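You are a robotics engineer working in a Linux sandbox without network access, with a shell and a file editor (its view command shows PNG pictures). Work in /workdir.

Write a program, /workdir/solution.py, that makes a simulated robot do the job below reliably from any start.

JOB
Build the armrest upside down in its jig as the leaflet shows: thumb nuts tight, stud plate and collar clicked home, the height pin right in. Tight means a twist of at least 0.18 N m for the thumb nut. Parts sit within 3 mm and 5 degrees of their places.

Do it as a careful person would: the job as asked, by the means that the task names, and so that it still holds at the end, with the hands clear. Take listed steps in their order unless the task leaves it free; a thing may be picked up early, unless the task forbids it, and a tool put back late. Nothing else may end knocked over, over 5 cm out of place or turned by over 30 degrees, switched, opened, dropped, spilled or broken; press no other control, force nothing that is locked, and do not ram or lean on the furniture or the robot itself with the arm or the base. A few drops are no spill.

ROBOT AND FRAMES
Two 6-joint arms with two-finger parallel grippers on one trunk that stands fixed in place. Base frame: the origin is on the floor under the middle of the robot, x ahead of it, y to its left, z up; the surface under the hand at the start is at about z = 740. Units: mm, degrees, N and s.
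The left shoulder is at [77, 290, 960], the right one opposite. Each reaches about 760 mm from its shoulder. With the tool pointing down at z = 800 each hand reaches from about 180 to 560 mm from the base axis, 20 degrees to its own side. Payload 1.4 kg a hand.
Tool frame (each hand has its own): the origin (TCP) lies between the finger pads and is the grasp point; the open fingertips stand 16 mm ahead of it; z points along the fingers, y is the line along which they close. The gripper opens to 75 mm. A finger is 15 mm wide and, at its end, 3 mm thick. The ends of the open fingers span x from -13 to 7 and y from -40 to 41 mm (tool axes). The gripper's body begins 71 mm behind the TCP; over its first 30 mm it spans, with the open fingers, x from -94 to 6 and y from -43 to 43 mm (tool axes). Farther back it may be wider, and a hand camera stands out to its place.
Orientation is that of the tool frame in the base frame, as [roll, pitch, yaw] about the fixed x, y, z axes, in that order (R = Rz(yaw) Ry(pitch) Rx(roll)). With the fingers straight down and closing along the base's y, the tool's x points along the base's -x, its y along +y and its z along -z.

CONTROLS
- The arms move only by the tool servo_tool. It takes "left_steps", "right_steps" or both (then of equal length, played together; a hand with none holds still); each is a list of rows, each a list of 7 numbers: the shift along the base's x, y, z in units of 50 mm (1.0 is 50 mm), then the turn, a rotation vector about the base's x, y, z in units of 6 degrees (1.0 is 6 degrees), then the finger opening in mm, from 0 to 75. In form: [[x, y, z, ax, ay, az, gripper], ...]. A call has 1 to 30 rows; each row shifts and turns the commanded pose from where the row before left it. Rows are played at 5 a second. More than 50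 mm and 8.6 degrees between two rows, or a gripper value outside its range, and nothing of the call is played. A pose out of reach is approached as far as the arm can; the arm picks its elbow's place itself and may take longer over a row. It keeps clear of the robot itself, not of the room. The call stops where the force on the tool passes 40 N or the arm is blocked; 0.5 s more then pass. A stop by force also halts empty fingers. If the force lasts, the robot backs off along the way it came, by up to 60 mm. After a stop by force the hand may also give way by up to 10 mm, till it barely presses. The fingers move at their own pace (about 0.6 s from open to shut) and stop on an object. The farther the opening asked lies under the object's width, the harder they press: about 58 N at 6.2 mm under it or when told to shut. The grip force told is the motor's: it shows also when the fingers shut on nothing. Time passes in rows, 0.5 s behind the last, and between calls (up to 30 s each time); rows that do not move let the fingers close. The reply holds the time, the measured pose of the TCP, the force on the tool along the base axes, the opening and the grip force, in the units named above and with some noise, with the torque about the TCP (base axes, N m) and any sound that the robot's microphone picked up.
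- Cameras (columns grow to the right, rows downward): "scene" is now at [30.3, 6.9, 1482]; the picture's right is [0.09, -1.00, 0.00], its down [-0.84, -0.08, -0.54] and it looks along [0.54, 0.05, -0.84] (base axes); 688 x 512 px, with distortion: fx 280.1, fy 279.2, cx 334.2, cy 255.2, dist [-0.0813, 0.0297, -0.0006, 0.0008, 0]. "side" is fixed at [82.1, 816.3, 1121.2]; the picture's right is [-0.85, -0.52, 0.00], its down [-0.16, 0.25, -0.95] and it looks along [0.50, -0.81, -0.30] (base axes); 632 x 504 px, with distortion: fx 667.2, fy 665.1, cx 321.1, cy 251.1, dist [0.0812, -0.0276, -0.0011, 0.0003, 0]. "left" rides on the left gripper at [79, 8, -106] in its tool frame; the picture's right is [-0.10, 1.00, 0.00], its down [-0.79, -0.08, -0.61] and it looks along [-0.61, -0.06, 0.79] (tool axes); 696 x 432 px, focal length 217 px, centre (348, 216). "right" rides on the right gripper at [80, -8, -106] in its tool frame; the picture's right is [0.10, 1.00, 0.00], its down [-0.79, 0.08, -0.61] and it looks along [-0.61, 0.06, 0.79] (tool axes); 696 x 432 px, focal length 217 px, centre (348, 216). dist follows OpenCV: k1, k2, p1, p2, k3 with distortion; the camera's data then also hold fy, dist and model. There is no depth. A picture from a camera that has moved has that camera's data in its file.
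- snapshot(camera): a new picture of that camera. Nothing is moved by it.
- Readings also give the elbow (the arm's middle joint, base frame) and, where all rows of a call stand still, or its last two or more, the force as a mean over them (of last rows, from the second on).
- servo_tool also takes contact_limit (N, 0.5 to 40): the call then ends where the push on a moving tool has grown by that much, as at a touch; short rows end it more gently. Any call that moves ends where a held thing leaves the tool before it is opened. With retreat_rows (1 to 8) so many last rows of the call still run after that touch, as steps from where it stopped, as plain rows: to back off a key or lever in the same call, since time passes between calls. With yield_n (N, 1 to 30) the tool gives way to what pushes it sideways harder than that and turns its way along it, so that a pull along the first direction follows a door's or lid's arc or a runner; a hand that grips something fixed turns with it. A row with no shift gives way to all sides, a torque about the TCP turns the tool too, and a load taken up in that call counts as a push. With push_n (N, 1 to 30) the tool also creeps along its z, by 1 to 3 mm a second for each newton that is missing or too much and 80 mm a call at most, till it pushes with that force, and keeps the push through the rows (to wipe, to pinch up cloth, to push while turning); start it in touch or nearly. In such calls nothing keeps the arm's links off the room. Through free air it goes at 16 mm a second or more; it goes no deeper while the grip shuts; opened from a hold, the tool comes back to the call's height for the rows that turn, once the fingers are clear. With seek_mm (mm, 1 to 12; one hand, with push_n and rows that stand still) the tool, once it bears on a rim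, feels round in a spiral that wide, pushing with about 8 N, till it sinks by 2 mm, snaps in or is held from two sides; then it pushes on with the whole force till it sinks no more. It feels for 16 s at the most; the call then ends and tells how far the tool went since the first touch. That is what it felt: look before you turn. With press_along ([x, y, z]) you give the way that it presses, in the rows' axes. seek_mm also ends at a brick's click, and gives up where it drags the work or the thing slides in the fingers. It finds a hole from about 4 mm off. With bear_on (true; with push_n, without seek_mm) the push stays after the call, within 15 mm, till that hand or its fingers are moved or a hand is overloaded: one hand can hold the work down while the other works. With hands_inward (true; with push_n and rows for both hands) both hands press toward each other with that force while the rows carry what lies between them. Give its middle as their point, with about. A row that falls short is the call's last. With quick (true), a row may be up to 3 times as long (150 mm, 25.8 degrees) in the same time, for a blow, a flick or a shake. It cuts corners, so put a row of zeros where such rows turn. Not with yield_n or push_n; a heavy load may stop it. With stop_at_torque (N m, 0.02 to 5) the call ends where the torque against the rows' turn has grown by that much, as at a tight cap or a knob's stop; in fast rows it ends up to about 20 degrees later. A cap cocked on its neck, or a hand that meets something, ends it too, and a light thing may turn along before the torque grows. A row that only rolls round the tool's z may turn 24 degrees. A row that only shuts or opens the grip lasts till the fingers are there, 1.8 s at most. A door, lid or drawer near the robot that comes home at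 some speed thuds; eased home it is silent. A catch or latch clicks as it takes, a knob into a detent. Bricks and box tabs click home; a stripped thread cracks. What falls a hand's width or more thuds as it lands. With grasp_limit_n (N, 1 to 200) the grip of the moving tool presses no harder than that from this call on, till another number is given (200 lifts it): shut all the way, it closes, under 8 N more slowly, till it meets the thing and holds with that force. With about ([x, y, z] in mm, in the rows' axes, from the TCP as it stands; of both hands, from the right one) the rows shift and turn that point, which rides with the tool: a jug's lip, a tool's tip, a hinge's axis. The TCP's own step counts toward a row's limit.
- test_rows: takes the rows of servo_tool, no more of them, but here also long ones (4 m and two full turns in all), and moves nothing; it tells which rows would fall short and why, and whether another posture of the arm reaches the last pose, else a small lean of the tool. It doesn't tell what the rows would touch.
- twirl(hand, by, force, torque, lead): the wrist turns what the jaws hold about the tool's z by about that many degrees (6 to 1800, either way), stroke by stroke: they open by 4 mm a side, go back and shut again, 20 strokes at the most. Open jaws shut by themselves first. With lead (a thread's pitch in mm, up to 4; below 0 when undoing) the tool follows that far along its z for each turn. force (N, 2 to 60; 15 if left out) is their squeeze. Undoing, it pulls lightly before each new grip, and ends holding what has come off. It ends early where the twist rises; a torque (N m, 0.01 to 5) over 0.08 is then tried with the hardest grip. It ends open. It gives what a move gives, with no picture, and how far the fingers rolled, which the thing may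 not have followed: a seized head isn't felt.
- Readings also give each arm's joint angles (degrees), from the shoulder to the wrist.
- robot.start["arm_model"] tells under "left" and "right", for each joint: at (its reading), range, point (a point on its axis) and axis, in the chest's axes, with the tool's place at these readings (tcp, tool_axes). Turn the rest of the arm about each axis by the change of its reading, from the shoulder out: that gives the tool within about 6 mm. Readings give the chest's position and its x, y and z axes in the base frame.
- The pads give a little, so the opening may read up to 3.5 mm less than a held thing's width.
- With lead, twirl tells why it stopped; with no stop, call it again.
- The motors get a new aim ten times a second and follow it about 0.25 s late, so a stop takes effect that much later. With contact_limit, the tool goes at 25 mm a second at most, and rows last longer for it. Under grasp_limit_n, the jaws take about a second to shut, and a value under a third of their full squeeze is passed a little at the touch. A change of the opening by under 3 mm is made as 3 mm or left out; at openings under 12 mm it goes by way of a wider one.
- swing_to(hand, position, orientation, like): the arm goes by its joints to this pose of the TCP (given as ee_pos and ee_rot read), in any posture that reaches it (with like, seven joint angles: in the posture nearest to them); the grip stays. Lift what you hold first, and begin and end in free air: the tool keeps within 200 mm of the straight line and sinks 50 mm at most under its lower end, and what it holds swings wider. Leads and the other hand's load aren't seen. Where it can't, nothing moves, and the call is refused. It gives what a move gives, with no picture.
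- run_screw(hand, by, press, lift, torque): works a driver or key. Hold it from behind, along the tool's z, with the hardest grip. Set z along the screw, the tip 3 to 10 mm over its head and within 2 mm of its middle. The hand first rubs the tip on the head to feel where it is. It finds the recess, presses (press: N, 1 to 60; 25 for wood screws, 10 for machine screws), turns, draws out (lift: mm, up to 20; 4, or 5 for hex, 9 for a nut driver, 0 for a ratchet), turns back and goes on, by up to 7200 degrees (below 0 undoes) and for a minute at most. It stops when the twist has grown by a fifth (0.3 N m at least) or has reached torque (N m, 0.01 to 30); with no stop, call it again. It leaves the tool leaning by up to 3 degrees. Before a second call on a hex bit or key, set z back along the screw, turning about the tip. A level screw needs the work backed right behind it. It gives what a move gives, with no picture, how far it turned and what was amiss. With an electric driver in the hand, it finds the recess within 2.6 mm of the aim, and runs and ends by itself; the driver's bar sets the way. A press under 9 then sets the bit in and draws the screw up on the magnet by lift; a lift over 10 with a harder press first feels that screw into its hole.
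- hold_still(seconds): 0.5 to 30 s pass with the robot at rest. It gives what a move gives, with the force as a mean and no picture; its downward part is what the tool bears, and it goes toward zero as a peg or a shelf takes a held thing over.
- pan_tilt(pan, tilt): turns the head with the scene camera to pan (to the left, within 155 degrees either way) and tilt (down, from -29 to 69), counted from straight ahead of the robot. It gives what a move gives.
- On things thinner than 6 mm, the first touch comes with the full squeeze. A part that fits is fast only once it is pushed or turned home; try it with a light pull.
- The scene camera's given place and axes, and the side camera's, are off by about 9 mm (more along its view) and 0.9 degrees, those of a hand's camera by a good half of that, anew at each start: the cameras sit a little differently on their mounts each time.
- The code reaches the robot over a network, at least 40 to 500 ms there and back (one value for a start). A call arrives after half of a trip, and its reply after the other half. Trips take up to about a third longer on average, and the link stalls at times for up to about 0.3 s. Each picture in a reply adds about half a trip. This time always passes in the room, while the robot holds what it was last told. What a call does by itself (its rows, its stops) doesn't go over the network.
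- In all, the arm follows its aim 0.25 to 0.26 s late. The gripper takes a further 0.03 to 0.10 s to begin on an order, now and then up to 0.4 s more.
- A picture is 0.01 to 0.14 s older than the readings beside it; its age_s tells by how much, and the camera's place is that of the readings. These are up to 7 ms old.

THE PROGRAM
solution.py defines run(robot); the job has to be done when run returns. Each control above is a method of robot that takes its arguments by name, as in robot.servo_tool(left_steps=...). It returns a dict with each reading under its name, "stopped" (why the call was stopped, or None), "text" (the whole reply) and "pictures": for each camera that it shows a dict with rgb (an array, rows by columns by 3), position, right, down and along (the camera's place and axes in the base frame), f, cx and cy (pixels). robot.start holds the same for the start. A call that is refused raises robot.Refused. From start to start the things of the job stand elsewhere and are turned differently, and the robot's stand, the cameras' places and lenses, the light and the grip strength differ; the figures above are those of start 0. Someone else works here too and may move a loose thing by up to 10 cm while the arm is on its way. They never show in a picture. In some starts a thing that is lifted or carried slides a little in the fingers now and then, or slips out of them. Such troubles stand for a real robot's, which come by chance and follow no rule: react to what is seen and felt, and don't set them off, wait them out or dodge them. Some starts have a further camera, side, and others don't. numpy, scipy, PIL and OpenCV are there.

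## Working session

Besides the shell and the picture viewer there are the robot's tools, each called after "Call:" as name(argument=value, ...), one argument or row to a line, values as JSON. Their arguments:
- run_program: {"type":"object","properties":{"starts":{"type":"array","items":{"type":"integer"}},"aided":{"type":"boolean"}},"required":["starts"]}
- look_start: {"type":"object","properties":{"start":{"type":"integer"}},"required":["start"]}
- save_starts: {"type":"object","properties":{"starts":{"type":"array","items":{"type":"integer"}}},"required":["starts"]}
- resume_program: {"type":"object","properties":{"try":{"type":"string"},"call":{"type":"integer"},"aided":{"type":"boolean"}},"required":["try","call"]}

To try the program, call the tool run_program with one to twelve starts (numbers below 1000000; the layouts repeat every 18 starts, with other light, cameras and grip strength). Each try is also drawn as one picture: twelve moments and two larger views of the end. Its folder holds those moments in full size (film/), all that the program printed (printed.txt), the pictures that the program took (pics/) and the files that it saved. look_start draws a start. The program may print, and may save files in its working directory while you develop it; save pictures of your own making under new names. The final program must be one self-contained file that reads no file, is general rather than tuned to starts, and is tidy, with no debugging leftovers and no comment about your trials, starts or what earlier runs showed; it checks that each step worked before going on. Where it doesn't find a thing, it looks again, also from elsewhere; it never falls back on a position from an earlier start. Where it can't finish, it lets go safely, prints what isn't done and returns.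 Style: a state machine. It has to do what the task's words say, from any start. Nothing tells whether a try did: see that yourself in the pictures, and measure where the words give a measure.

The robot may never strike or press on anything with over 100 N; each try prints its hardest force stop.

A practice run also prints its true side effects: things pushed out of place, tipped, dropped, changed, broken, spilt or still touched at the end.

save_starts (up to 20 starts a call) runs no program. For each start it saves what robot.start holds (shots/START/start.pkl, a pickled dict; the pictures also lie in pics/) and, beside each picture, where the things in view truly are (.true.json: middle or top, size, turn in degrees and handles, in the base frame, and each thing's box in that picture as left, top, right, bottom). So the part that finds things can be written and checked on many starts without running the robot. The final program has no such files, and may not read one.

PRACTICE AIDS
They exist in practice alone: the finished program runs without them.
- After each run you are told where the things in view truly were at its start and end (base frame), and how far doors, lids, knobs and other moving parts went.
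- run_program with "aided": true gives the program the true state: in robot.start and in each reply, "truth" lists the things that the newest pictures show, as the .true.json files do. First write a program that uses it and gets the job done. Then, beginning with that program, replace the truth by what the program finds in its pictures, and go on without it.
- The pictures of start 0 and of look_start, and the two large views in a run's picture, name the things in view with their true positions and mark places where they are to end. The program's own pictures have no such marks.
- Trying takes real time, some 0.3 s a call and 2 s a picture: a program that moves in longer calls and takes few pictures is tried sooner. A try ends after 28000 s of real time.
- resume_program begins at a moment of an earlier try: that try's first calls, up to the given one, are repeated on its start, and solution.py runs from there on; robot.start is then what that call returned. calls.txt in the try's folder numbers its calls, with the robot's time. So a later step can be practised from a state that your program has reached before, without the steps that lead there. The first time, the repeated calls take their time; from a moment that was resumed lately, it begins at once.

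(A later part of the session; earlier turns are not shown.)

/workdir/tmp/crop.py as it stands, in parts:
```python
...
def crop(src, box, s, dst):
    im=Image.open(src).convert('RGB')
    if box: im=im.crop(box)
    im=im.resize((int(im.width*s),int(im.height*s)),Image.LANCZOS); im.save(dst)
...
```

```bash
cd /workdir/runs/004_start0; ls -R . | head -120; cat calls.txt; cut -c1-400 printed.txt | head -150
```

```text
.:
calls.txt
film
film.png
pics
printed.txt
solution.py

./film:
00_0s.png
01_0s.png
02_4s.png
03_4s.png
04_4s.png
05_9s.png
06_9s.png
07_14s.png
08_14s.png
09_14s.png
10_18s.png
11_18s.png

./pics:
000_left.json
000_left.png
000_right.json
000_right.png
000_scene.json
000_scene.png
000_side.json
000_side.png
003_scene.json
003_scene.png
006_left.json
006_left.png
008_left.json
008_left.png
011_left.json
011_left.png
013_left.json
013_left.png
019_right.json
019_right.png
021_right.json
021_right.png
023_right.json
023_right.png
025_right.json
025_right.png
1 2.0 s servo_tool
2 3.7 s servo_tool
3 3.8 s snapshot
4 5.4 s hold_still
5 6.5 s servo_tool
6 6.6 s snapshot
7 8.2 s servo_tool
8 8.2 s snapshot
9 9.0 s servo_tool
10 9.1 s snapshot
11 9.9 s servo_tool
12 9.9 s snapshot
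13 10.8 s servo_tool
14 12.6 s servo_tool
15 14.3 s servo_tool
16 15.1 s servo_tool
17 15.2 s snapshot
18 15.9 s servo_tool
19 16.0 s snapshot
20 16.8 s servo_tool
21 16.8 s snapshot
22 17.6 s servo_tool
23 17.7 s snapshot
24 17.8 s test_rows
/workdir/runs/004_start0 ['.link', 'solution.py', 'printed.txt', 'pics'] ['Refused', 'start']
[{'name': 'arm pad', 'centre': [615.0, 75.0, 753.0], 'size': [220.0, 58.0, 26.0], 'yaw': 73.0, 'tilt': 0, 'foot_top_z': [740.0, 766.0]}, {'name': 'glide strip', 'centre': [608.0, 325.0, 760.0], 'size': [170.0, 36.0, 8.0], 'yaw': -91.0, 'tilt': 0, 'foot_top_z': [756.0, 764.0]}, {'name': 'arm column', 'centre': [517.0, 351.0, 796.0], 'size': [170.0, 36.0, 96.0], 'yaw': -119.0, 'tilt': 0, 'foot_top_z
GO left [300, 400, 1050] 8 real 1.59 []
time: 2.0
left_ee_pos: [301.8, 356.2, 1033.3]
left_ee_rot: [179.6, 0.5, -180.0]
left_contact_force: [-1.8, -0.6, -1.1]
left_torque: [0.04, -0.04, 0.02]
left_finger_gap: 74.9
left_grip_force: 0.1
left_joint angles: [-10.9, 4.7, 0.0, 87.4, 87.3, 90.3, -10.9]
left_elbow: [101.2, 308.1, 1222.8]
left hand out of reach, approached as far as the arm can: row 7 (row 7: joint 4 at its end (1 is at the shoulder); short by 13.0 mm and 0.0 degrees)
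right_ee_pos: [305.0, -135.8, 999.5]
right_ee_rot: [179.5, 0.1, -179.9]
right_contact_force: [0.8, 0.5, 0.7]
right_torque: [-0.01, -0.01, 0.01]
right_finger_gap: 74.9
right_grip_force: 0.0
right_joint angles: [29.4, 13.1, 0.0, 85.5, 81.1, 89.6, 29.3]
right_elbow: [129.0, -261.2, 1217.0]
left joints allow a turn about the tool's z of: [110.0, -140.0]
chest position: [-0.2, -0.1, 959.9]
chest axes: [[1.0, 0.0, 0.0], [0.0, 1.0, 0.0], [0.0, 0.0, 1.0]]
head pan, tilt: [5.2, 57.3]
GO right [300, -400, 1050] 7 real 1.48 []
time: 3.7
left_ee_pos: [301.9, 356.1, 1033.4]
left_ee_rot: [179.6, 0.5, -180.0]
left_contact_force: [-0.9, -0.9, -2.1]
left_torque: [0.05, -0.04, 0.05]
left_finger_gap: 74.9
left_grip_force: 0.1
left_joint angles: [-10.9, 4.7, 0.0, 87.4, 87.3, 90.3, -10.9]
left_elbow: [101.2, 308.1, 1222.8]
right_ee_pos: [302.2, -325.4, 1033.2]
right_ee_rot: [-179.9, 0.2, 179.8]
right_contact_force: [0.6, 0.1, 0.3]
right_torque: [0.02, 0.02, 0.01]
right_finger_gap: 74.9
right_grip_force: 0.0
right_joint angles: [-5.1, 4.2, 0.0, 88.1, 87.6, 90.1, -4.9]
right_elbow: [99.1, -303.1, 1223.2]
right hand out of reach, approached as far as the arm can: row 6 (row 6: joint 4 at its end (1 is at the shoulder); short by 39.0 mm and 0.0 degrees)
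right joints allow a turn about the tool's z of: [120.0, -110.0]
chest position: [-0.2, -0.1, 959.9]
chest axes: [[1.0, 0.0, 0.0], [0.0, 1.0, 0.0], [0.0, 0.0, 1.0]]
head pan, tilt: [5.2, 57.3]
dict_keys(['stopped', 'text', 'taken', 'truth', 'pictures'])
taken
time: 5.4
left_ee_pos: [302.0, 356.1, 1033.4]
left_ee_rot: [179.6, 0.5, -180.0]
left_contact_force: [-1.4, 0.2, -0.9]
left_mean force: [-1.22, -0.15, -1.06]
left_torque: [0.06, -0.04, 0.0]
left_finger_gap: 74.9
left_grip_force: 0.0
left_joint angles: [-10.9, 4.7, 0.0, 87.3, 87.3, 90.3, -10.9]
left_elbow: [101.2, 308.1, 1222.8]
right_ee_pos: [302.2, -325.4, 1033.3]
right_ee_rot: [-179.9, 0.2, 179.8]
right_contact_force: [0.4, -0.4, -0.9]
right_mean force: [0.5, -0.02, -0.31]
right_torque: [0.0, -0.01, -0.03]
right_finger_gap: 74.9
right_grip_force: 0.1
right_joint angles: [-5.1, 4.2, 0.0, 88.0, 87.6, 90.1, -4.9]
right_elbow: [99.1, -303.1, 1223.2]
chest position: [-0.2, -0.1, 959.9]
chest axes: [[1.0, 0.0, 0.0], [0.0, 1.0, 0.0], [0.0, 0.0, 1.0]]
head pan, tilt: [5.2, 57.3]
GO left [660, 130, 1030] 11 real 0.96 []
time: 6.5
left_ee_pos: [366.3, 313.9, 1031.5]
left_ee_rot: [179.8, 2.3, 179.8]
left_contact_force: [2.0, -0.2, 1.4]
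left_torque: [-0.01, 0.01, -0.07]
left_finger_gap: 74.9
left_grip_force: 0.1
left_joint angles: [-2.2, 16.7, 0.0, 73.2, 87.8, 90.1, -2.4]
left_elbow: [156.0, 304.2, 1213.1]
left hand out of reach, approached as far as the arm can: row 3 (row 3: joint 4 at its end (1 is at the shoulder); short by 39.0 mm and 0.0 degrees)
right_ee_pos: [302.2, -325.4, 1033.3]
right_ee_rot: [-179.9, 0.2, 179.8]
right_contact_force: [0.6, -0.1, 0.3]
right_torque: [-0.01, -0.03, -0.01]
right_finger_gap: 74.9
right_grip_force: 0.0
right_joint angles: [-5.1, 4.2, 0.0, 88.0, 87.6, 90.1, -4.9]
right_elbow: [99.1, -303.1, 1223.2]
left joints allow a turn about the tool's z of: [120.0, -120.0]
chest position: [-0.2, -0.1, 959.9]
chest axes: [[1.0, 0.0, 0.0], [0.0, 1.0, 0.0], [0.0, 0.0, 1.0]]
head pan, tilt: [5.2, 57.3]
GO left [620, 130, 930] 9 real 1.34 []
time: 8.2
left_ee_pos: [480.8, 231.4, 986.1]
left_ee_rot: [-179.4, 6.9, 179.7]
left_contact_force: [-4.5, 0.6, -2.2]
left_torque: [0.0, -0.06, -0.01]
left_finger_gap: 74.9
left_grip_force: 0.1
left_joint angles: [8.6, 43.0, 0.0, 43.0, 87.0, 90.4, 8.2]
left_elbow: [258.0, 269.7, 1153.0]
left hand out of reach, approached as far as the arm can: row 5 (row 5: joint 4 at its end (1 is at the shoulder); short by 37.0 mm and 1.0 degrees)
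right_ee_pos: [302.2, -325.4, 1033.4]
right_ee_rot: [-179.9, 0.2, 179.8]
right_contact_force: [0.4, -0.6, -0.4]
right_torque: [-0.03, 0.0, 0.01]
right_finger_gap: 74.9
right_grip_force: 0.1
right_joint angles: [-5.1, 4.2, 0.0, 88.0, 87.6, 90.1, -4.9]
right_elbow: [99.1, -303.1, 1223.2]
left joints allow a turn about the tool's z of: [130.0, -110.0]
chest position: [-0.2, -0.1, 959.9]
chest axes: [[1.0, 0.0, 0.0], [0.0, 1.0, 0.0], [0.0, 0.0, 1.0]]
head pan, tilt: [5.2, 57.3]
GO left [660, 30, 1030] 7 real 0.66 []
time: 9.0
left_ee_pos: [481.1, 229.7, 985.4]
left_ee_rot: [-179.5, 7.0, 180.0]
left_contact_force: [-4.5, 0.2, -1.2]
left_torque: [-0.02, -0.04, 0.0]
left_finger_gap: 74.9
left_grip_force: 0.1
left_joint angles: [8.8, 43.1, 0.0, 43.0, 86.9, 90.6, 8.8]
left_elbow: [257.9, 268.9, 1152.9]
left hand out of reach, approached as far as the arm can: row 1 (row 1: joint 4 at its end (1 is at the shoulder); short by 36.0 mm and 0.0 degrees)
right_ee_pos: [302.2, -325.4, 1033.4]
right_ee_rot: [-179.9, 0.2, 179.8]
right_contact_force: [0.7, -1.1, -0.1]
right_torque: [-0.02, -0.02, 0.0]
right_finger_gap: 74.9
right_grip_force: 0.0
right_joint angles: [-5.1, 4.2, 0.0, 88.0, 87.6, 90.1, -4.9]
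right_elbow: [99.1, -303.1, 1223.2]
left joints allow a turn about the tool's z of: [130.0, -110.0]
chest position: [-0.2, -0.1, 959.9]
chest axes: [[1.0, 0.0, 0.0], [0.0, 1.0, 0.0], [0.0, 0.0, 1.0]]
head pan, tilt: [5.2, 57.3]
GO left [620, 30, 930] 7 real 0.73 []
time: 9.9
left_ee_pos: [486.9, 220.4, 981.3]
left_ee_rot: [-179.6, 7.5, 179.8]
left_contact_force: [-4.7, 2.2, -2.3]
left_torque: [-0.02, -0.04, -0.01]
left_finger_gap: 74.9
left_grip_force: 0.0
left_joint angles: [9.9, 44.7, 0.0, 41.1, 86.7, 90.9, 9.6]
```

View /workdir/runs/004_start0/film.png

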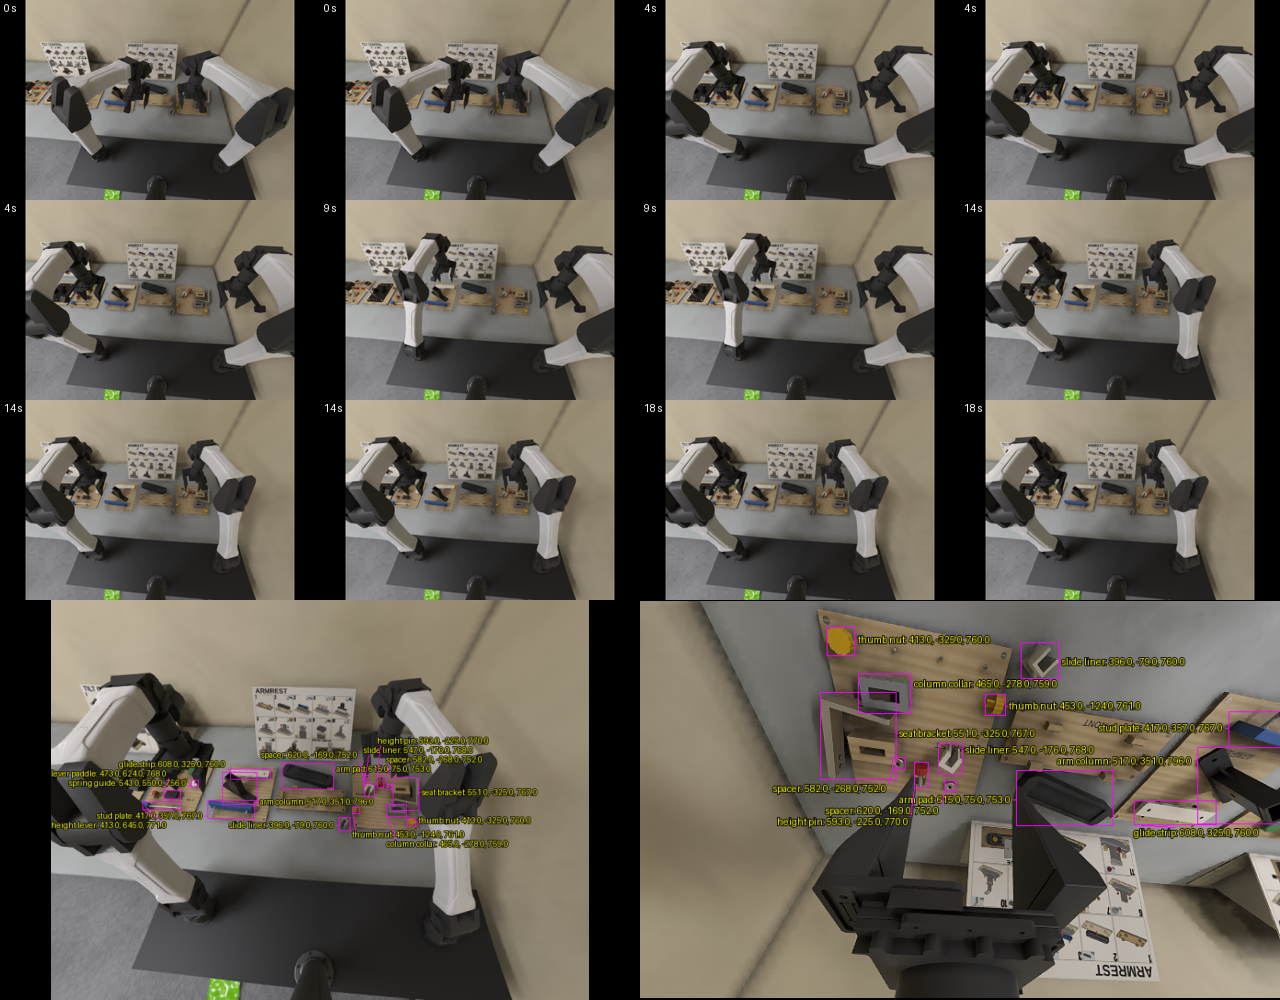

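```bash
mkdir -p /workdir/dev; cd /workdir; cat > dev/kin0.py <<'E'
import numpy as np
from scipy.spatial.transform import Rotation as Ro
def rot(axis,deg):
    return Ro.from_euler(axis,deg,degrees=True).as_matrix()
def T(R=np.eye(3),p=(0,0,0)):
    M=np.eye(4);M[:3,:3]=R;M[:3,3]=p;return M
L1,L2,OFF,L3=264.,252.2,13.76,74.
TCP=np.array([44.,0,167])
LIM=np.array([[-148,148],[-88,118],[2,175],[-88,88],[-88,88],[-118,118.]])
def gen(h,j):
    s=1 if h=='left' else -1
    return np.array([-s*j[0],j[1],j[3],j[4],-s*(j[5]-90),-s*j[6]])
def fk(h,q):
    b=np.array([60,300 if h=='left' else -300,960.])
    a=np.radians([q[1],q[1]+q[2]-OFF,q[1]+q[2]+q[3]])
    r=20+np.dot([L1,L2,L3],np.sin(a)); z=np.dot([L1,L2,L3],np.cos(a))
    R=rot('z',q[0])@rot('y',q[1]+q[2]+q[3])@rot('x',q[4])@rot('z',q[5])
    return T(R,b+rot('z',q[0])@[r,0,z]+R@TCP)
def ik(h,M):
    b=np.array([60,300 if h=='left' else -300,960.])
    R=M[:3,:3]; w=M[:3,3]-R@TCP-b
    th=np.degrees(np.arctan2(w[1],w[0])); N=rot('z',-th)@R
    al=-np.degrees(np.arcsin(N[1,2])); ph=np.degrees(np.arctan2(N[0,2],N[2,2]))%360; be=np.degrees(np.arctan2(N[1,0],N[1,1]))
    r=np.hypot(w[0],w[1])-20-L3*np.sin(np.radians(ph)); z=w[2]-L3*np.cos(np.radians(ph))
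    c=(r*r+z*z-L1*L1-L2*L2)/(2*L1*L2)
    if abs(c)>1: return None
    e=np.arccos(c)
    q2=np.degrees(np.arctan2(r,z)-np.arctan2(L2*np.sin(e),L1+L2*np.cos(e))); q4=np.degrees(e)+OFF
    q=np.array([th,q2,q4,ph-q2-q4,al,be])
    return q if np.all(q>=LIM[:,0]+1) and np.all(q<=LIM[:,1]-1) else None
def pose(r,h):
    return T(Ro.from_euler('xyz', r[h+'_ee_rot'], degrees=True).as_matrix(),r[h+'_ee_pos'])
def rows_between(A,B,g,step=45,ang=8):
    rv=Ro.from_matrix(B[:3,:3]@A[:3,:3].T).as_rotvec(degrees=True); d=B[:3,3]-A[:3,3]
    n=int(max(1,np.ceil(np.linalg.norm(d)/step),np.ceil(np.linalg.norm(rv)/ang)))
    return [[*(d/n/50),*(rv/n/6),g] for _ in range(n)]
def rows_joint(h,A,q1,g):
    q0=ik(h,A)
    for n in range(1,100):
        P=[A]+[fk(h,q0+(q1-q0)*k/n) for k in range(1,n+1)]
        rr=[rows_between(a,b,g) for a,b in zip(P,P[1:])]
        if all(len(x)==1 for x in rr): return [x[0] for x in rr]
E
python3 - <<'E'
import sys; sys.path.insert(0,'/workdir/dev')
from kin0 import *
import pickle
np.set_printoptions(precision=2,suppress=True,linewidth=160)
for s in range(0,18,2):
    st=pickle.load(open(f'/workdir/shots/{s}/start.pkl','rb'))
    for h in ('left','right'):
        m=st['arm_model'][h]; q=gen(h,m['at']); M=fk(h,q); P=pose(st,h)
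        pic=st['pictures'][h]
        C=T(np.c_[pic['right'],pic['down'],pic['along']],pic['position'])
        X=np.linalg.inv(P)@C
        print(s,h, M[:3,3]-P[:3,3], Ro.from_matrix(M[:3,:3]@P[:3,:3].T).as_rotvec(degrees=True), np.array(m['tcp'])+st['chest position']-P[:3,3], X[:3,3], Ro.from_matrix(X[:3,:3]).as_rotvec(degrees=True))
E
```

```text
0 left [-0.19  0.28 -0.58] [ 0.05  0.02 -0.01] [-0.3  0.2 -0. ] [  79.48    7.52 -107.76] [-28.42 -31.36  91.89]
0 right [ 0.02  0.14 -0.64] [ 0.01 -0.03  0.01] [-0.2  0.1  0. ] [  79.73   -6.44 -105.3 ] [-30.58 -27.76  81.18]
2 left [ 0.   -0.11 -0.65] [0.04 0.04 0.08] [-0.1 -0.1  0.1] [  79.54    7.35 -107.47] [-28.4  -31.24  91.77]
2 right [-0.02  0.12 -0.84] [ 0.04 -0.05  0.06] [-0.1  0.3 -0.1] [  79.64   -6.98 -105.69] [-30.63 -27.64  81.09]
4 left [-0.02  0.11 -0.82] [ 0.01 -0.05  0.04] [-0.1  0.1 -0.2] [  79.68    7.65 -107.19] [-28.49 -31.29  91.8 ]
4 right [ 0.25  0.06 -0.74] [-0.01  0.04 -0.  ] [ 0.1  0.1 -0.1] [  78.4    -7.45 -105.54] [-30.52 -27.61  81.19]
6 left [-0.01  0.18 -0.73] [-0.02 -0.03  0.03] [0.  0.2 0. ] [  79.58    8.18 -107.42] [-28.47 -31.33  91.71]
6 right [-0.01  0.23 -0.68] [ 0.04 -0.02  0.06] [0.  0.2 0. ] [  78.92   -8.73 -105.46] [-30.65 -27.66  81.06]
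8 left [-0.1   0.04 -0.87] [-0.03 -0.01  0.  ] [-0.1  0.1 -0.2] [  79.65    7.71 -107.16] [-28.37 -31.37  91.79]
8 right [ 0.14  0.09 -0.74] [-0.04 -0.    0.05] [ 0.2  0.1 -0.1] [  79.11   -6.89 -105.62] [-30.49 -27.7   81.09]
10 left [-0.2   0.39 -0.54] [-0.02 -0.    0.05] [-0.2  0.4  0.1] [  79.81    7.94 -107.76] [-28.54 -31.44  91.74]
10 right [ 0.25  0.34 -0.94] [ 0.02 -0.05 -0.  ] [ 0.2  0.4 -0.2] [  78.72   -6.53 -105.14] [-30.69 -27.84  81.14]
12 left [ 0.04  0.17 -0.73] [ 0.04 -0.04  0.02] [-0.1  0.2  0.1] [  79.36    7.57 -107.34] [-28.56 -31.34  91.79]
12 right [-0.05  0.11 -0.77] [-0.    0.04  0.05] [-0.2  0.2  0. ] [  80.66   -7.56 -105.62] [-30.6  -27.66  81.07]
14 left [ 0.01  0.17 -0.55] [0.04 0.04 0.04] [0.  0.1 0.2] [  79.46    7.95 -107.51] [-28.45 -31.24  91.8 ]
14 right [ 0.07  0.14 -0.73] [ 0.01 -0.04 -0.02] [0.1 0.1 0.1] [  78.76   -7.91 -105.36] [-30.63 -27.71  81.17]
16 left [ 0.04 -0.03 -0.66] [ 0.03 -0.03  0.04] [ 0.1  0.1 -0.2] [  79.65    7.49 -107.72] [-28.5  -31.35  91.66]
16 right [ 0.25  0.4  -0.85] [ 0.02 -0.03 -0.01] [ 0.3  0.5 -0.3] [  78.18   -7.74 -105.22] [-30.61 -27.75  81.02]
```

```bash
cd /workdir; sed -i 's/TCP=np.array(\[44.,0,167\])/TCP=np.array([44.,0,166.3])/' dev/kin0.py
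cat >> dev/kin0.py <<'E'
DOWN=np.diag([-1.,1,-1])
import pickle,time
HULL=np.array([[0,40,16],[0,-40,16],[-94,45,-71],[-94,-45,-71],[-94,45,-101],[-94,-45,-101],[100,0,-85],[79,0,-80],[-85,0,-166],[-44,40,-166],[-44,-40,-166]],float)
class X:
    def __init__(s,robot):
        s.robot=robot; s.r=robot.start; s.log=[]; s.cmd={h:pose(s.r,h) for h in ('left','right')}; s.g={'left':75,'right':75}
    def servo(s,h,rr,**k):
        for i in range(0,len(rr),30):
            s.r=s.robot.servo_tool(**{h+'_steps':rr[i:i+30]},**k)
            if s.r['stopped'] or 'reach' in s.r['text']: print('STOP',s.r['stopped'],[l for l in s.r['text'].split('\n') if 'reach' in l])
    def goj(s,h,M):
        q=ik(h,M)
        s.servo(h,rows_joint(h,pose(s.r,h),q,s.g[h])); s.cmd[h]=M
    def gol(s,h,M,**k):
        s.servo(h,rows_between(pose(s.r,h),M,s.g[h]),**k); s.cmd[h]=M
    def snap(s,c,tag=''):
        p=s.robot.snapshot(camera=c)
        s.log.append(dict(cam=c,tag=tag,pic=p['pictures'][c],read={k:v for k,v in s.r.items() if k not in('pictures','text')},truth=p.get('truth'),cmd=dict(s.cmd)))
    def save(s):
        pickle.dump(s.log,open('log.pkl','wb'))
def hull(M): return HULL@M[:3,:3].T+M[:3,3]
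E
cat > solution.py <<'E'
import sys; sys.path.insert(0,'/workdir/dev')
from kin0 import *
np.set_printoptions(precision=1,suppress=True,linewidth=160)
def run(robot):
    x=X(robot); t0=time.time()
    park={'left':T(rot('z',70)@DOWN,[150,500,980]),'right':T(rot('z',-40)@DOWN,[230,-440,980])}
    for h in park: x.goj(h,park[h])
    x.snap('scene'); print('t',time.time()-t0)
    # does a call start from the command or from the reading?
    h='left'
    x.goj(h,T(rot('y',-20)@DOWN,[480,200,930]))
    for k in range(3):
        x.servo(h,[[0,0,0,0,0,0,75]]); print('zero',x.r['left_ee_pos'],x.r['left_ee_rot'],x.r['left_contact_force'])
    for ax in range(3):
      for sg in (1,-1):
        for k in range(5):
            row=[0,0,0,0,0,0,75]; row[ax]=sg*1/50
            x.servo(h,[row]); print('step',ax,sg,x.r['left_ee_pos'],x.r['left_ee_rot'],x.r['left_contact_force'])
    print('t',time.time()-t0)
    n=np.array([-np.cos(np.radians(25)),0,np.sin(np.radians(25))])
    for h,ys in (('left',(135,55,-25)),('right',(-90,-160))):
        x.goj(h,T(rot('y',-50)@DOWN,[560,ys[0],950]))
        for i,y in enumerate(ys):
            for z in (950,875,810)[::(-1)**i]:
                p=np.array([680+(z-740)*np.tan(np.radians(25)),y,z])+n*55
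                x.goj(h,T(rot('y',-65 if z>850 else -50)@DOWN,p)); x.snap(h,'leaf')
        x.goj(h,T(rot('y',-50)@DOWN,[560,ys[0],950]))
        x.goj(h,park[h])
    print('t',time.time()-t0)
    x.save()
E
```

```text
(no output)
```

Call:
run_program(
  starts=[0],
  aided=true,
)

```text
start 0: the program crashed; ended at 41 s after 48 calls; force stops 0; side effects: none; picture: runs/005_start0/film.png
truly, at the start (base frame, mm): arm pad middle [615.0, 75.0, 753.0], turned 73.0 degrees; glide strip middle [608.0, 325.0, 760.0], turned -91.0 degrees; arm column middle [517.0, 351.0, 796.0], turned -119.0 degrees; spacer middle [582.0, -268.0, 752.0], turned -125.0 degrees; slide liner middle [396.0, -79.0, 760.0], turned -33.0 degrees; spacer middle [620.0, -169.0, 752.0], turned -123.0 degrees; slide liner middle [547.0, -176.0, 768.0], turned -26.0 degrees; seat bracket middle [551.0, -325.0, 767.0], turned -8.0 degrees; height pin middle [593.0, -225.0, 770.0], turned -90.0 degrees; stud plate middle [417.0, 357.0, 767.0], turned -94.0 degrees; thumb nut middle [453.0, -124.0, 761.0], turned -2.0 degrees; thumb nut middle [413.0, -325.0, 760.0], turned -90.0 degrees; column collar middle [465.0, -278.0, 759.0], turned -89.0 degrees
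truly, at the end (base frame, mm): arm pad middle [615.0, 75.0, 753.0], turned 73.0 degrees; glide strip middle [608.0, 325.0, 760.0], turned -91.0 degrees; arm column middle [517.0, 351.0, 796.0], turned -119.0 degrees; spacer middle [582.0, -268.0, 752.0], turned -125.0 degrees; slide liner middle [396.0, -79.0, 760.0], turned -33.0 degrees; spacer middle [620.0, -169.0, 752.0], turned -123.0 degrees; slide liner middle [547.0, -176.0, 768.0], turned -26.0 degrees; seat bracket middle [551.0, -325.0, 767.0], turned -8.0 degrees; height pin middle [593.0, -225.0, 770.0], turned -90.0 degrees; stud plate middle [417.0, 357.0, 767.0], turned -94.0 degrees; thumb nut middle [453.0, -124.0, 761.0], turned -2.0 degrees; thumb nut middle [413.0, -325.0, 760.0], turned -90.0 degrees; column collar middle [465.0, -278.0, 759.0], turned -89.0 degrees; leaflet middle [814.0, 106.0, 873.0], turned -90.0 degrees
p 0 -1 [483.2, 198.1, 929.5] [-179.9, 19.8, 179.8] [2.4, -1.2, 0.4]
step 0 -1 [481.6, 198.2, 928.4] [-180.0, 19.6, 179.7] [3.0, -0.3, 0.4]
step 0 -1 [480.7, 199.0, 929.3] [-180.0, 19.6, 179.8] [5.3, -1.2, 0.4]
step 0 -1 [479.0, 198.7, 928.9] [180.0, 19.5, 179.7] [3.8, -0.7, 1.6]
step 1 1 [479.3, 199.6, 928.6] [180.0, 19.5, 179.8] [2.3, -1.4, 0.2]
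step 1 1 [479.1, 200.5, 928.7] [-180.0, 19.5, 179.9] [2.4, -1.7, 0.3]
step 1 1 [479.1, 200.5, 928.7] [-180.0, 19.5, 179.9] [1.6, -1.3, 0.9]
step 1 1 [479.0, 202.6, 928.8] [180.0, 19.6, -179.9] [2.2, -1.1, 0.7]
step 1 1 [479.0, 203.2, 928.5] [180.0, 19.6, -179.9] [2.5, -1.6, -0.4]
step 1 -1 [479.2, 203.0, 928.5] [180.0, 19.6, -179.9] [-0.5, -0.8, -0.5]
step 1 -1 [479.3, 202.0, 928.7] [180.0, 19.6, -180.0] [-0.6, 0.4, -0.2]
step 1 -1 [479.4, 202.0, 928.8] [180.0, 19.6, -180.0] [-1.0, -0.2, -1.0]
step 1 -1 [479.1, 200.9, 928.7] [-180.0, 19.6, 179.9] [-1.7, 0.6, -1.1]
step 1 -1 [479.2, 200.1, 929.0] [-180.0, 19.7, 179.8] [-1.8, -0.1, -0.6]
step 2 1 [480.9, 199.1, 931.1] [-179.9, 20.0, 179.8] [-1.6, 1.2, -1.2]
step 2 1 [480.5, 198.6, 931.7] [-179.9, 20.0, 179.8] [-0.3, 1.4, -1.6]
step 2 1 [480.4, 198.8, 932.3] [-179.9, 20.0, 179.8] [0.4, -0.3, -0.2]
step 2 1 [480.8, 199.2, 933.6] [-179.9, 20.0, 179.8] [-2.1, 0.2, -0.8]
step 2 1 [480.7, 199.3, 934.1] [-179.9, 20.0, 179.8] [-1.6, 1.3, -1.4]
step 2 -1 [480.6, 198.4, 934.4] [-179.9, 20.0, 179.8] [1.2, 0.1, -0.4]
step 2 -1 [479.5, 199.1, 932.9] [-180.0, 19.7, 179.8] [1.4, -0.6, 1.3]
step 2 -1 [479.9, 198.9, 932.5] [-180.0, 19.8, 179.8] [-0.2, 1.0, 0.3]
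step 2 -1 [479.1, 199.3, 931.3] [180.0, 19.6, 179.8] [-1.6, 0.5, -0.7]
step 2 -1 [479.3, 199.0, 930.5] [180.0, 19.7, 179.8] [1.3, 0.3, 0.3]
t 32.119173765182495
Traceback (most recent call last):
  File "solution.py", line 26, in run
    x.goj(h,T(rot('y',-65 if z>850 else -50)@DOWN,p)); x.snap(h,'leaf')
    ~~~~~^^^^^^^^^^^^^^^^^^^^^^^^^^^^^^^^^^^^^^^^^^^^
  File "/workdir/dev/kin0.py", line 55, in goj
    s.servo(h,rows_joint(h,pose(s.r,h),q,s.g[h])); s.cmd[h]=M
              ~~~~~~~~~~^^^^^^^^^^^^^^^^^^^^^^^^
  File "/workdir/dev/kin0.py", line 40, in rows_joint
    P=[A]+[fk(h,q0+(q1-q0)*k/n) for k in range(1,n+1)]
                    ~~^~~
TypeError: unsupported operand type(s) for -: 'NoneType' and 'float'
```

```bash
cd /workdir/runs/005_start0; head -14 printed.txt; ls pics | tail -8; tail -5 calls.txt
```

```text
STOP stopped in row 9 (right hand): the arm was blocked; the commanded pose is now the measured one []
t 5.465097665786743
zero [479.1, 197.9, 930.7] [-179.9, 19.7, 179.6] [-2.9, 0.9, 0.2]
zero [479.1, 197.9, 930.7] [-179.9, 19.7, 179.6] [-2.8, 0.6, -0.8]
zero [479.1, 197.9, 930.7] [-179.9, 19.8, 179.6] [-2.5, 0.4, 0.2]
step 0 1 [480.2, 198.3, 931.2] [-179.9, 19.9, 179.7] [-1.7, 0.5, -0.8]
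step 0 1 [481.3, 198.4, 930.4] [-179.9, 19.9, 179.8] [-2.1, 0.4, -0.1]
step 0 1 [483.2, 198.3, 931.0] [-179.9, 20.1, 179.8] [-2.6, 0.2, -0.2]
step 0 1 [484.1, 198.1, 930.5] [-179.9, 20.1, 179.8] [-2.7, 1.1, -2.0]
step 0 1 [485.4, 197.8, 930.4] [-179.8, 20.2, 179.9] [-2.4, 1.1, -0.2]
step 0 -1 [485.0, 197.8, 930.1] [-179.9, 20.1, 179.8] [-2.3, 0.9, -0.8]
step 0 -1 [483.2, 198.1, 929.5] [-179.9, 19.8, 179.8] [2.4, -1.2, 0.4]
step 0 -1 [481.6, 198.2, 928.4] [-180.0, 19.6, 179.7] [3.0, -0.3, 0.4]
step 0 -1 [480.7, 199.0, 929.3] [-180.0, 19.6, 179.8] [5.3, -1.2, 0.4]
049_left.json
049_left.png
051_left.json
051_left.png
053_left.json
053_left.png
055_left.json
055_left.png
44 39.1 s snapshot
45 40.1 s servo_tool
46 40.2 s snapshot
47 41.2 s servo_tool
48 41.2 s snapshot
```

View /workdir/runs/005_start0/film.png

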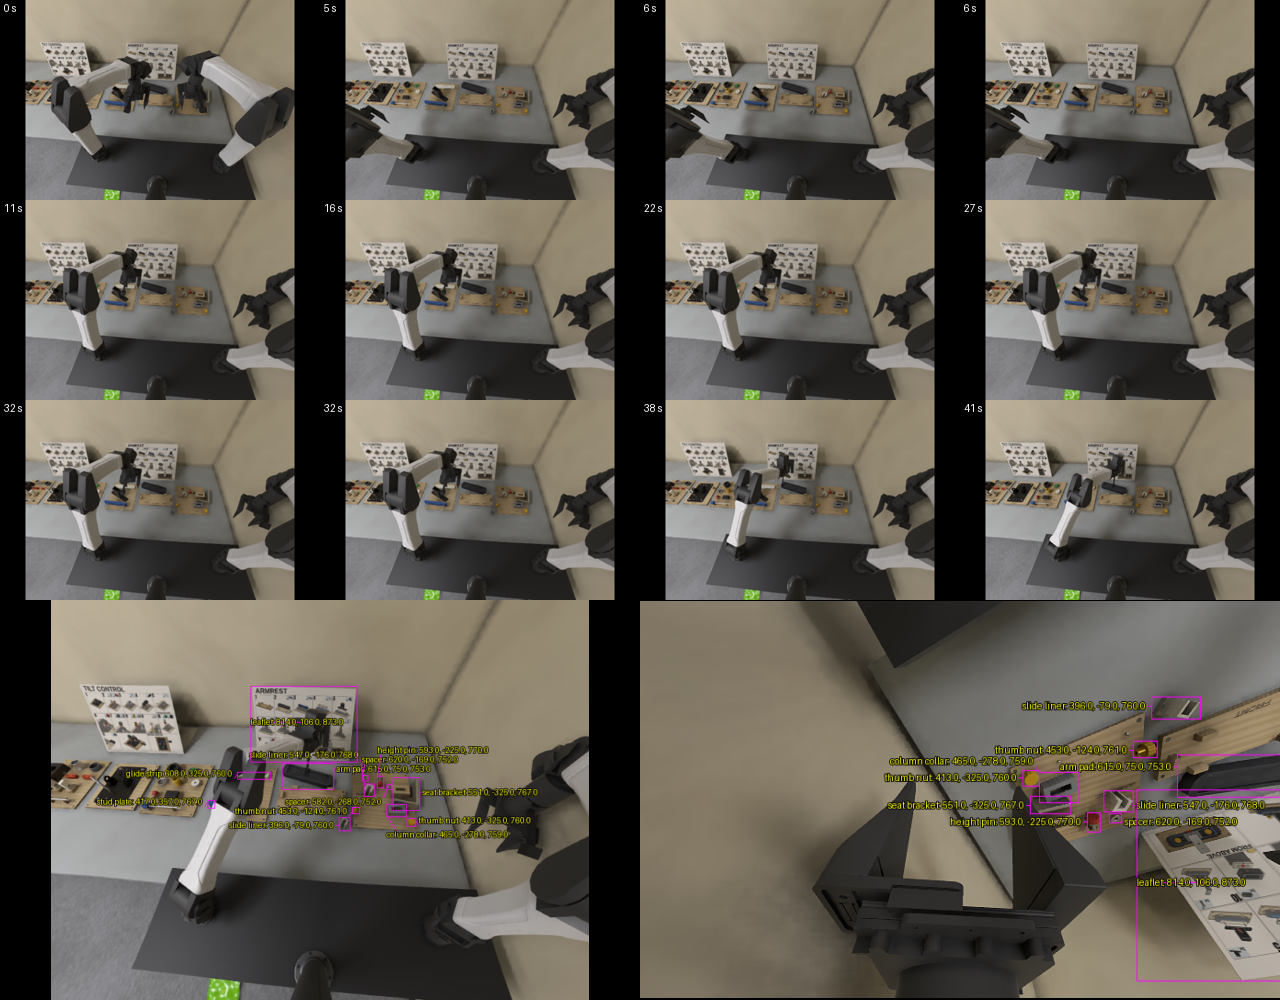

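```bash
cd /workdir; cat > tmp/mont.py <<'E'
import sys
from PIL import Image, ImageDraw
def mont(files,cols,dst,box=None,s=1,rot=0):
    ims=[]
    for f in files:
        im=Image.open(f).convert('RGB') if isinstance(f,str) else Image.fromarray(f)
        if box: im=im.crop(box)
        if s!=1: im=im.resize((int(im.width*s),int(im.height*s)),Image.LANCZOS)
        if rot: im=im.rotate(rot,expand=True)
        if isinstance(f,str): ImageDraw.Draw(im).text((2,2),f.split('/')[-1],fill=(255,0,0))
        ims.append(im)
    W=max(i.width for i in ims);H=max(i.height for i in ims)
    m=Image.new('RGB',(W*cols,H*((len(ims)+cols-1)//cols)))
    for i,im in enumerate(ims): m.paste(im,((i%cols)*W,(i//cols)*H))
    m.save(dst)
E
python3 -c "
import sys; sys.path.insert(0,'tmp')
from mont import *
import glob
mont(sorted(glob.glob('runs/005_start0/pics/0[45]*left.png')),2,'tmp/a.png',box=(100,0,600,330),s=1.8,rot=180)"
```

```text
(no output)
```

View /workdir/tmp/a.png

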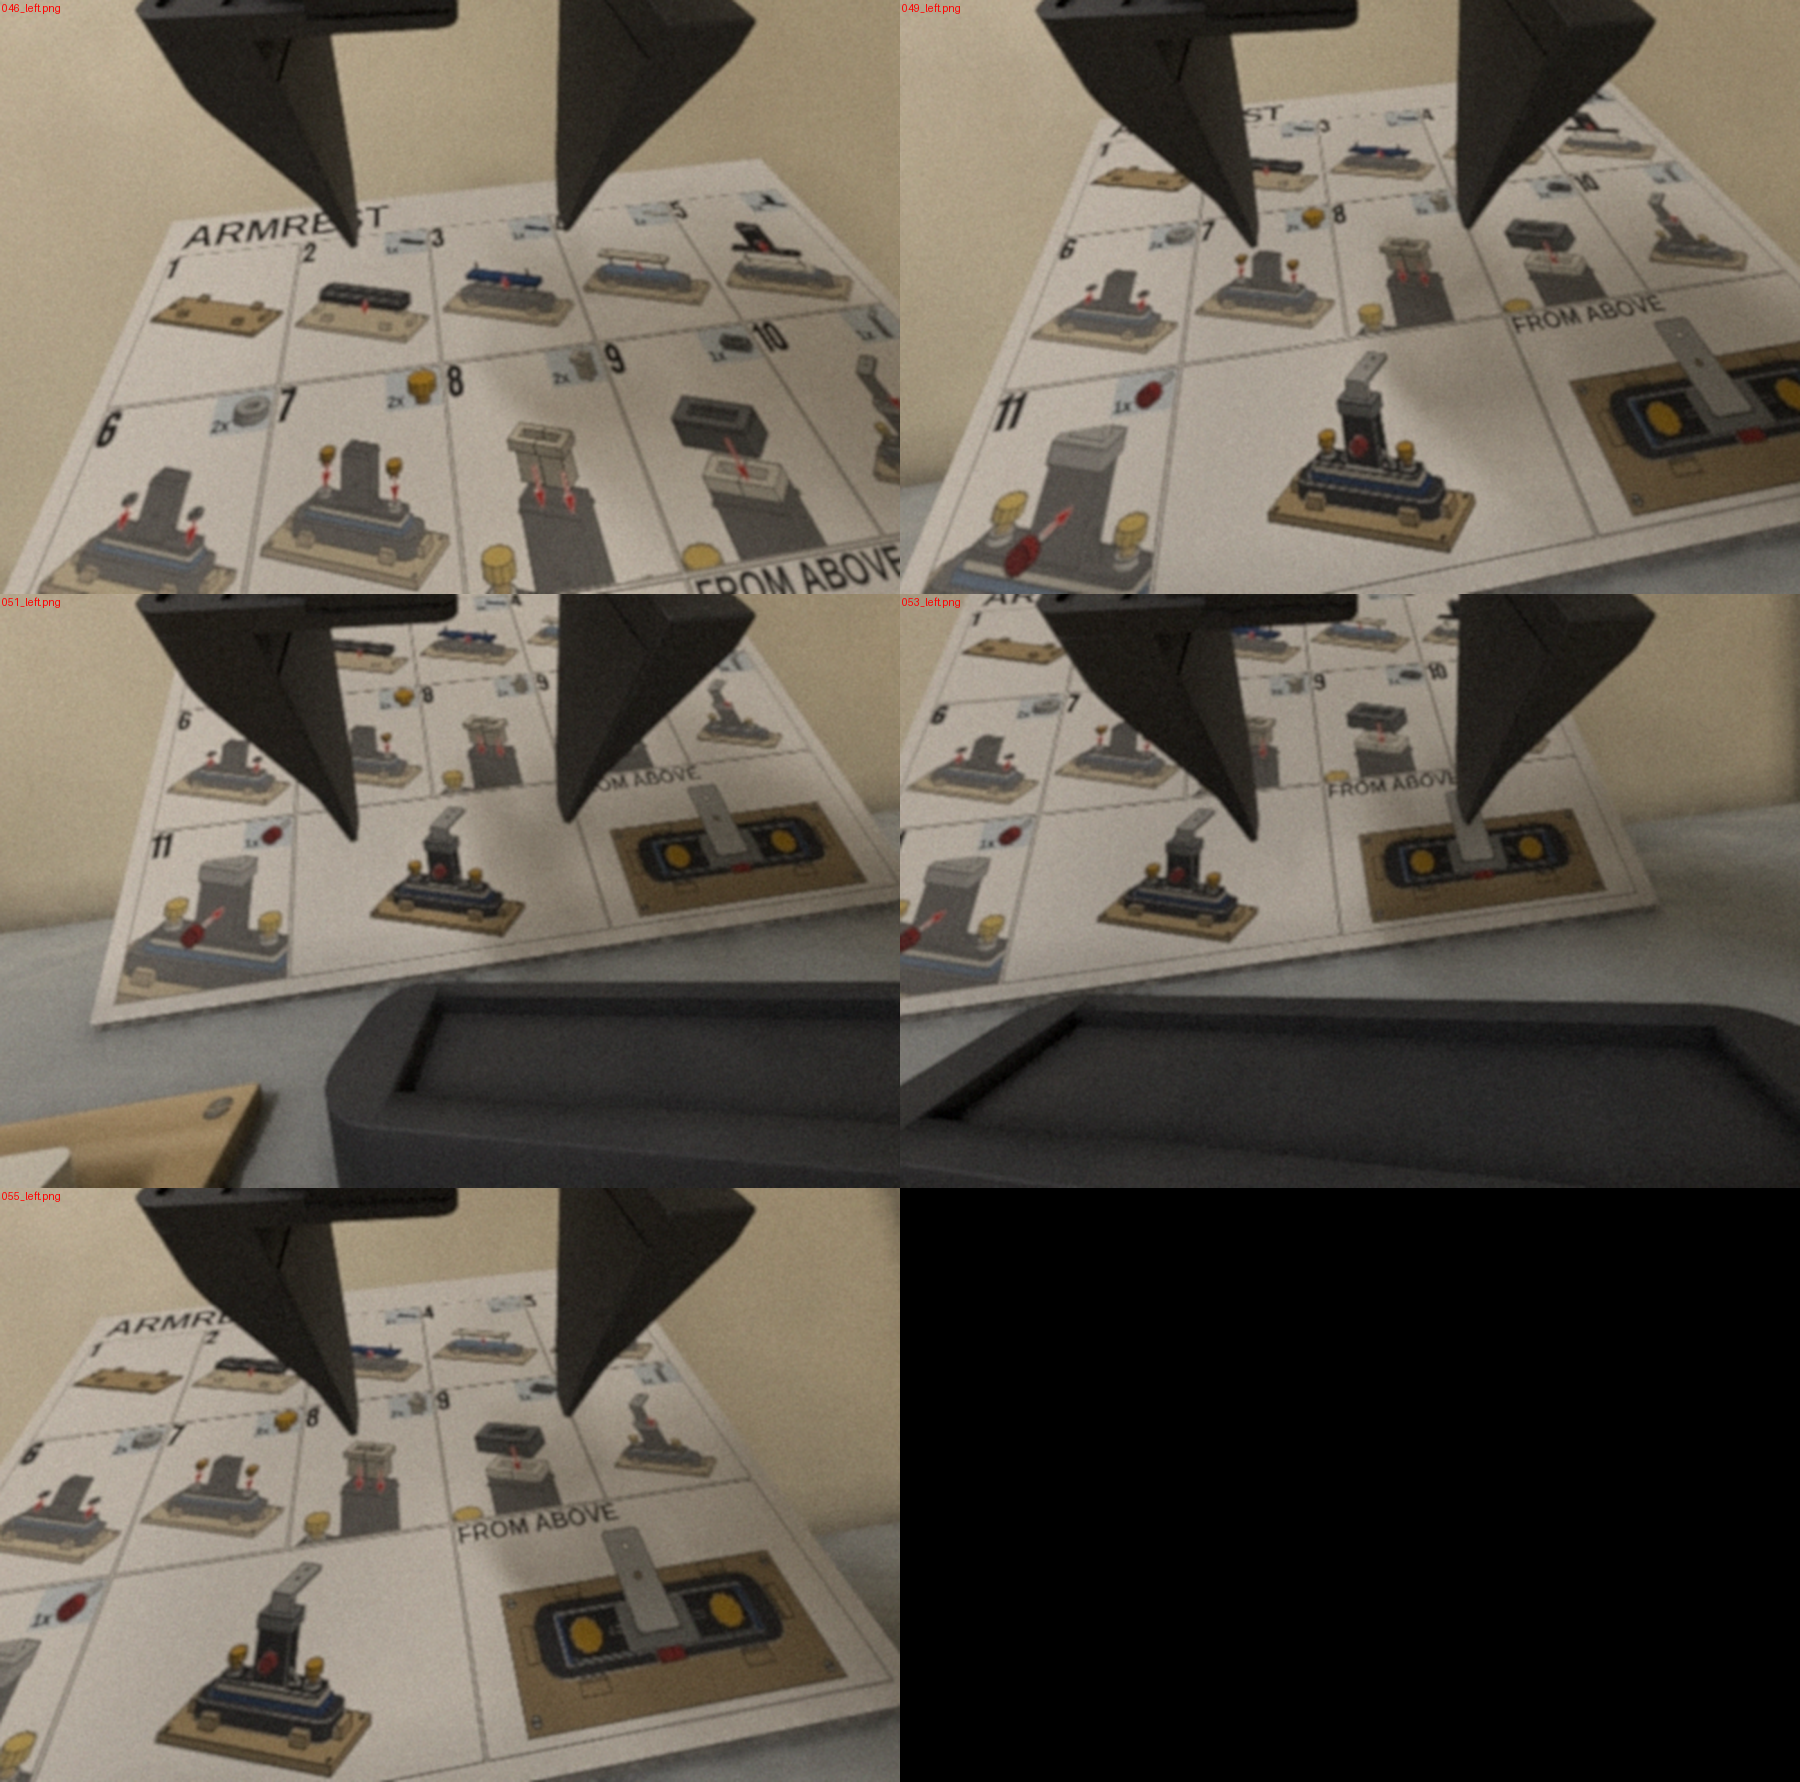

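```bash
cd /workdir; cat >> dev/kin0.py <<'E'
def ik_any(h,M):
    global LIM
    old=LIM; LIM=old+[-5,5]; q=ik(h,M); LIM=old
    return q
def rows_joint(h,A,q1,g):
    q0=ik_any(h,A)
    for n in range(1,100):
        P=[A]+[fk(h,q0+(q1-q0)*k/n) for k in range(1,n+1)]
        rr=[rows_between(a,b,g) for a,b in zip(P,P[1:])]
        if all(len(x)==1 for x in rr): return [x[0] for x in rr]
CAM={'left':T(Ro.from_rotvec([-28.47,-31.33,91.76],degrees=True).as_matrix(),[79.3,7.7,-106.4]),
     'right':T(Ro.from_rotvec([-30.6,-27.68,81.12],degrees=True).as_matrix(),[79.5,-7.6,-105.8])}
def dense(M):
    H=hull(M); P=[H]
    for i in range(len(H)):
        for j in range(i):
            for t in (.25,.5,.75): P.append([H[i]*t+H[j]*(1-t)])
    return np.vstack(P)
class World:
    def __init__(s,truth):
        s.t=truth
        g=[t for t in truth if t['name']=='glide strip'][0]
        s.R=rot('z',g['yaw']+91); s.o=np.array(g['centre'])*[1,1,0]
    def clear(s,M,m=22):
        P=dense(M); Q=(P-s.o)@s.R
        if P[:,2].min()<775+m or Q[:,1].min()<-770: return False
        if np.any((Q[:,1]<-60)&(Q[:,0]>50+(Q[:,2]-740)*.45)&(Q[:,2]<1030)): return False
        if np.any((P[:,0]<160)&(P[:,2]<950)): return False
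        for t in s.t:
            if t['name']=='leaflet': continue
            r=max(t['size'])/2+m
            if t['name']=='arm column': r=40+m
            top=min(t['foot_top_z'][1]+(20 if t['name']=='seat bracket' else 0),850)
            if np.any((np.linalg.norm(P[:,:2]-t['centre'][:2],axis=1)<r)&(P[:,2]<top+m)): return False
        return True
    def path_ok(s,h,q0,q1):
        return all(s.clear(fk(h,q0+(q1-q0)*t),18) for t in np.linspace(0.1,1,10))
def views(h,W,target,rng,d=(120,170),n=3000):
    b=np.array([60,300 if h=='left' else -300])
    az=np.degrees(np.arctan2(*(target[:2]-b)[::-1]))
    for _ in range(n):
        R=rot('z',az+rng.uniform(-40,40))@rot('y',-rng.uniform(-15,60))@rot('z',rng.uniform(-110,110))@DOWN
        ray=np.array([rng.uniform(-.5,.5),rng.uniform(-.65,-.1),1]); ray*=rng.uniform(*d)/np.linalg.norm(ray)
        pt=CAM[h][:3,:3]@ray+CAM[h][:3,3]
        M=T(R,target-R@pt); q=ik(h,M)
        if q is not None and abs(q[3])<82 and q[2]>25 and W.clear(M): yield M,q
HOME={'left':np.array([25,-5,112,73,0,0.]),'right':np.array([-5,-15,115,73,0,0.])}
def visit(x,h,W,M,q,tag):
    q0=ik_any(h,pose(x.r,h))
    if not W.path_ok(h,q0,q):
        A=pose(x.r,h); A[2,3]+=70; B=M.copy(); B[2,3]+=70
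        qa,qb=ik(h,A),ik(h,B)
        if qa is None or qb is None or not W.path_ok(h,qa,qb): return False
        x.goj(h,A); x.goj(h,B)
    x.goj(h,M)
    if tag: x.snap(h,tag)
    return True
E
cat > solution.py <<'E'
import sys; sys.path.insert(0,'/workdir/dev')
from kin0 import *
np.set_printoptions(precision=1,suppress=True,linewidth=160)
def run(robot):
    x=X(robot); t0=time.time(); rng=np.random.default_rng(1)
    for h in HOME: x.goj(h,fk(h,HOME[h]))
    x.snap('scene','home'); x.snap('left','home'); x.snap('right','home')
    tr=x.log[-1]['truth']; W=World(tr)
    names=['arm pad','glide strip','arm column','stud plate','spacer','slide liner','seat bracket','height pin','thumb nut','column collar']
    tg=[(t['name'],np.array(t['centre'])) for t in tr if t['name'] in names]
    for k in (-380,-300,-220): tg.append(('jig',W.o+W.R@[-90,k,750]))
    for h in ('left','right'):
        for name,p in tg:
            if (p[1]>W.o[1]-300)!=(h=='left'): continue
            k=0
            for M,q in views(h,W,p,rng,d=(110,160) if name!='jig' else (150,220)):
                k+=visit(x,h,W,M,q,name)
                if k>=(4 if name in('seat bracket','arm column') else 2 if name in ('jig','spacer','thumb nut') else 3): break
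            print(h,name,k,round(time.time()-t0))
        A=pose(x.r,h); A[2,3]+=50
        if ik(h,A) is not None: x.goj(h,A)
        x.goj(h,fk(h,HOME[h]))
    for g in (75,50,25,0):
        x.r=robot.servo_tool(left_steps=[[0,0,0,0,0,0,g]]*3,right_steps=[[0,0,0,0,0,0,g]]*3)
        x.snap('left','grip');x.snap('right','grip')
    x.save()
E
```

```text
(no output)
```

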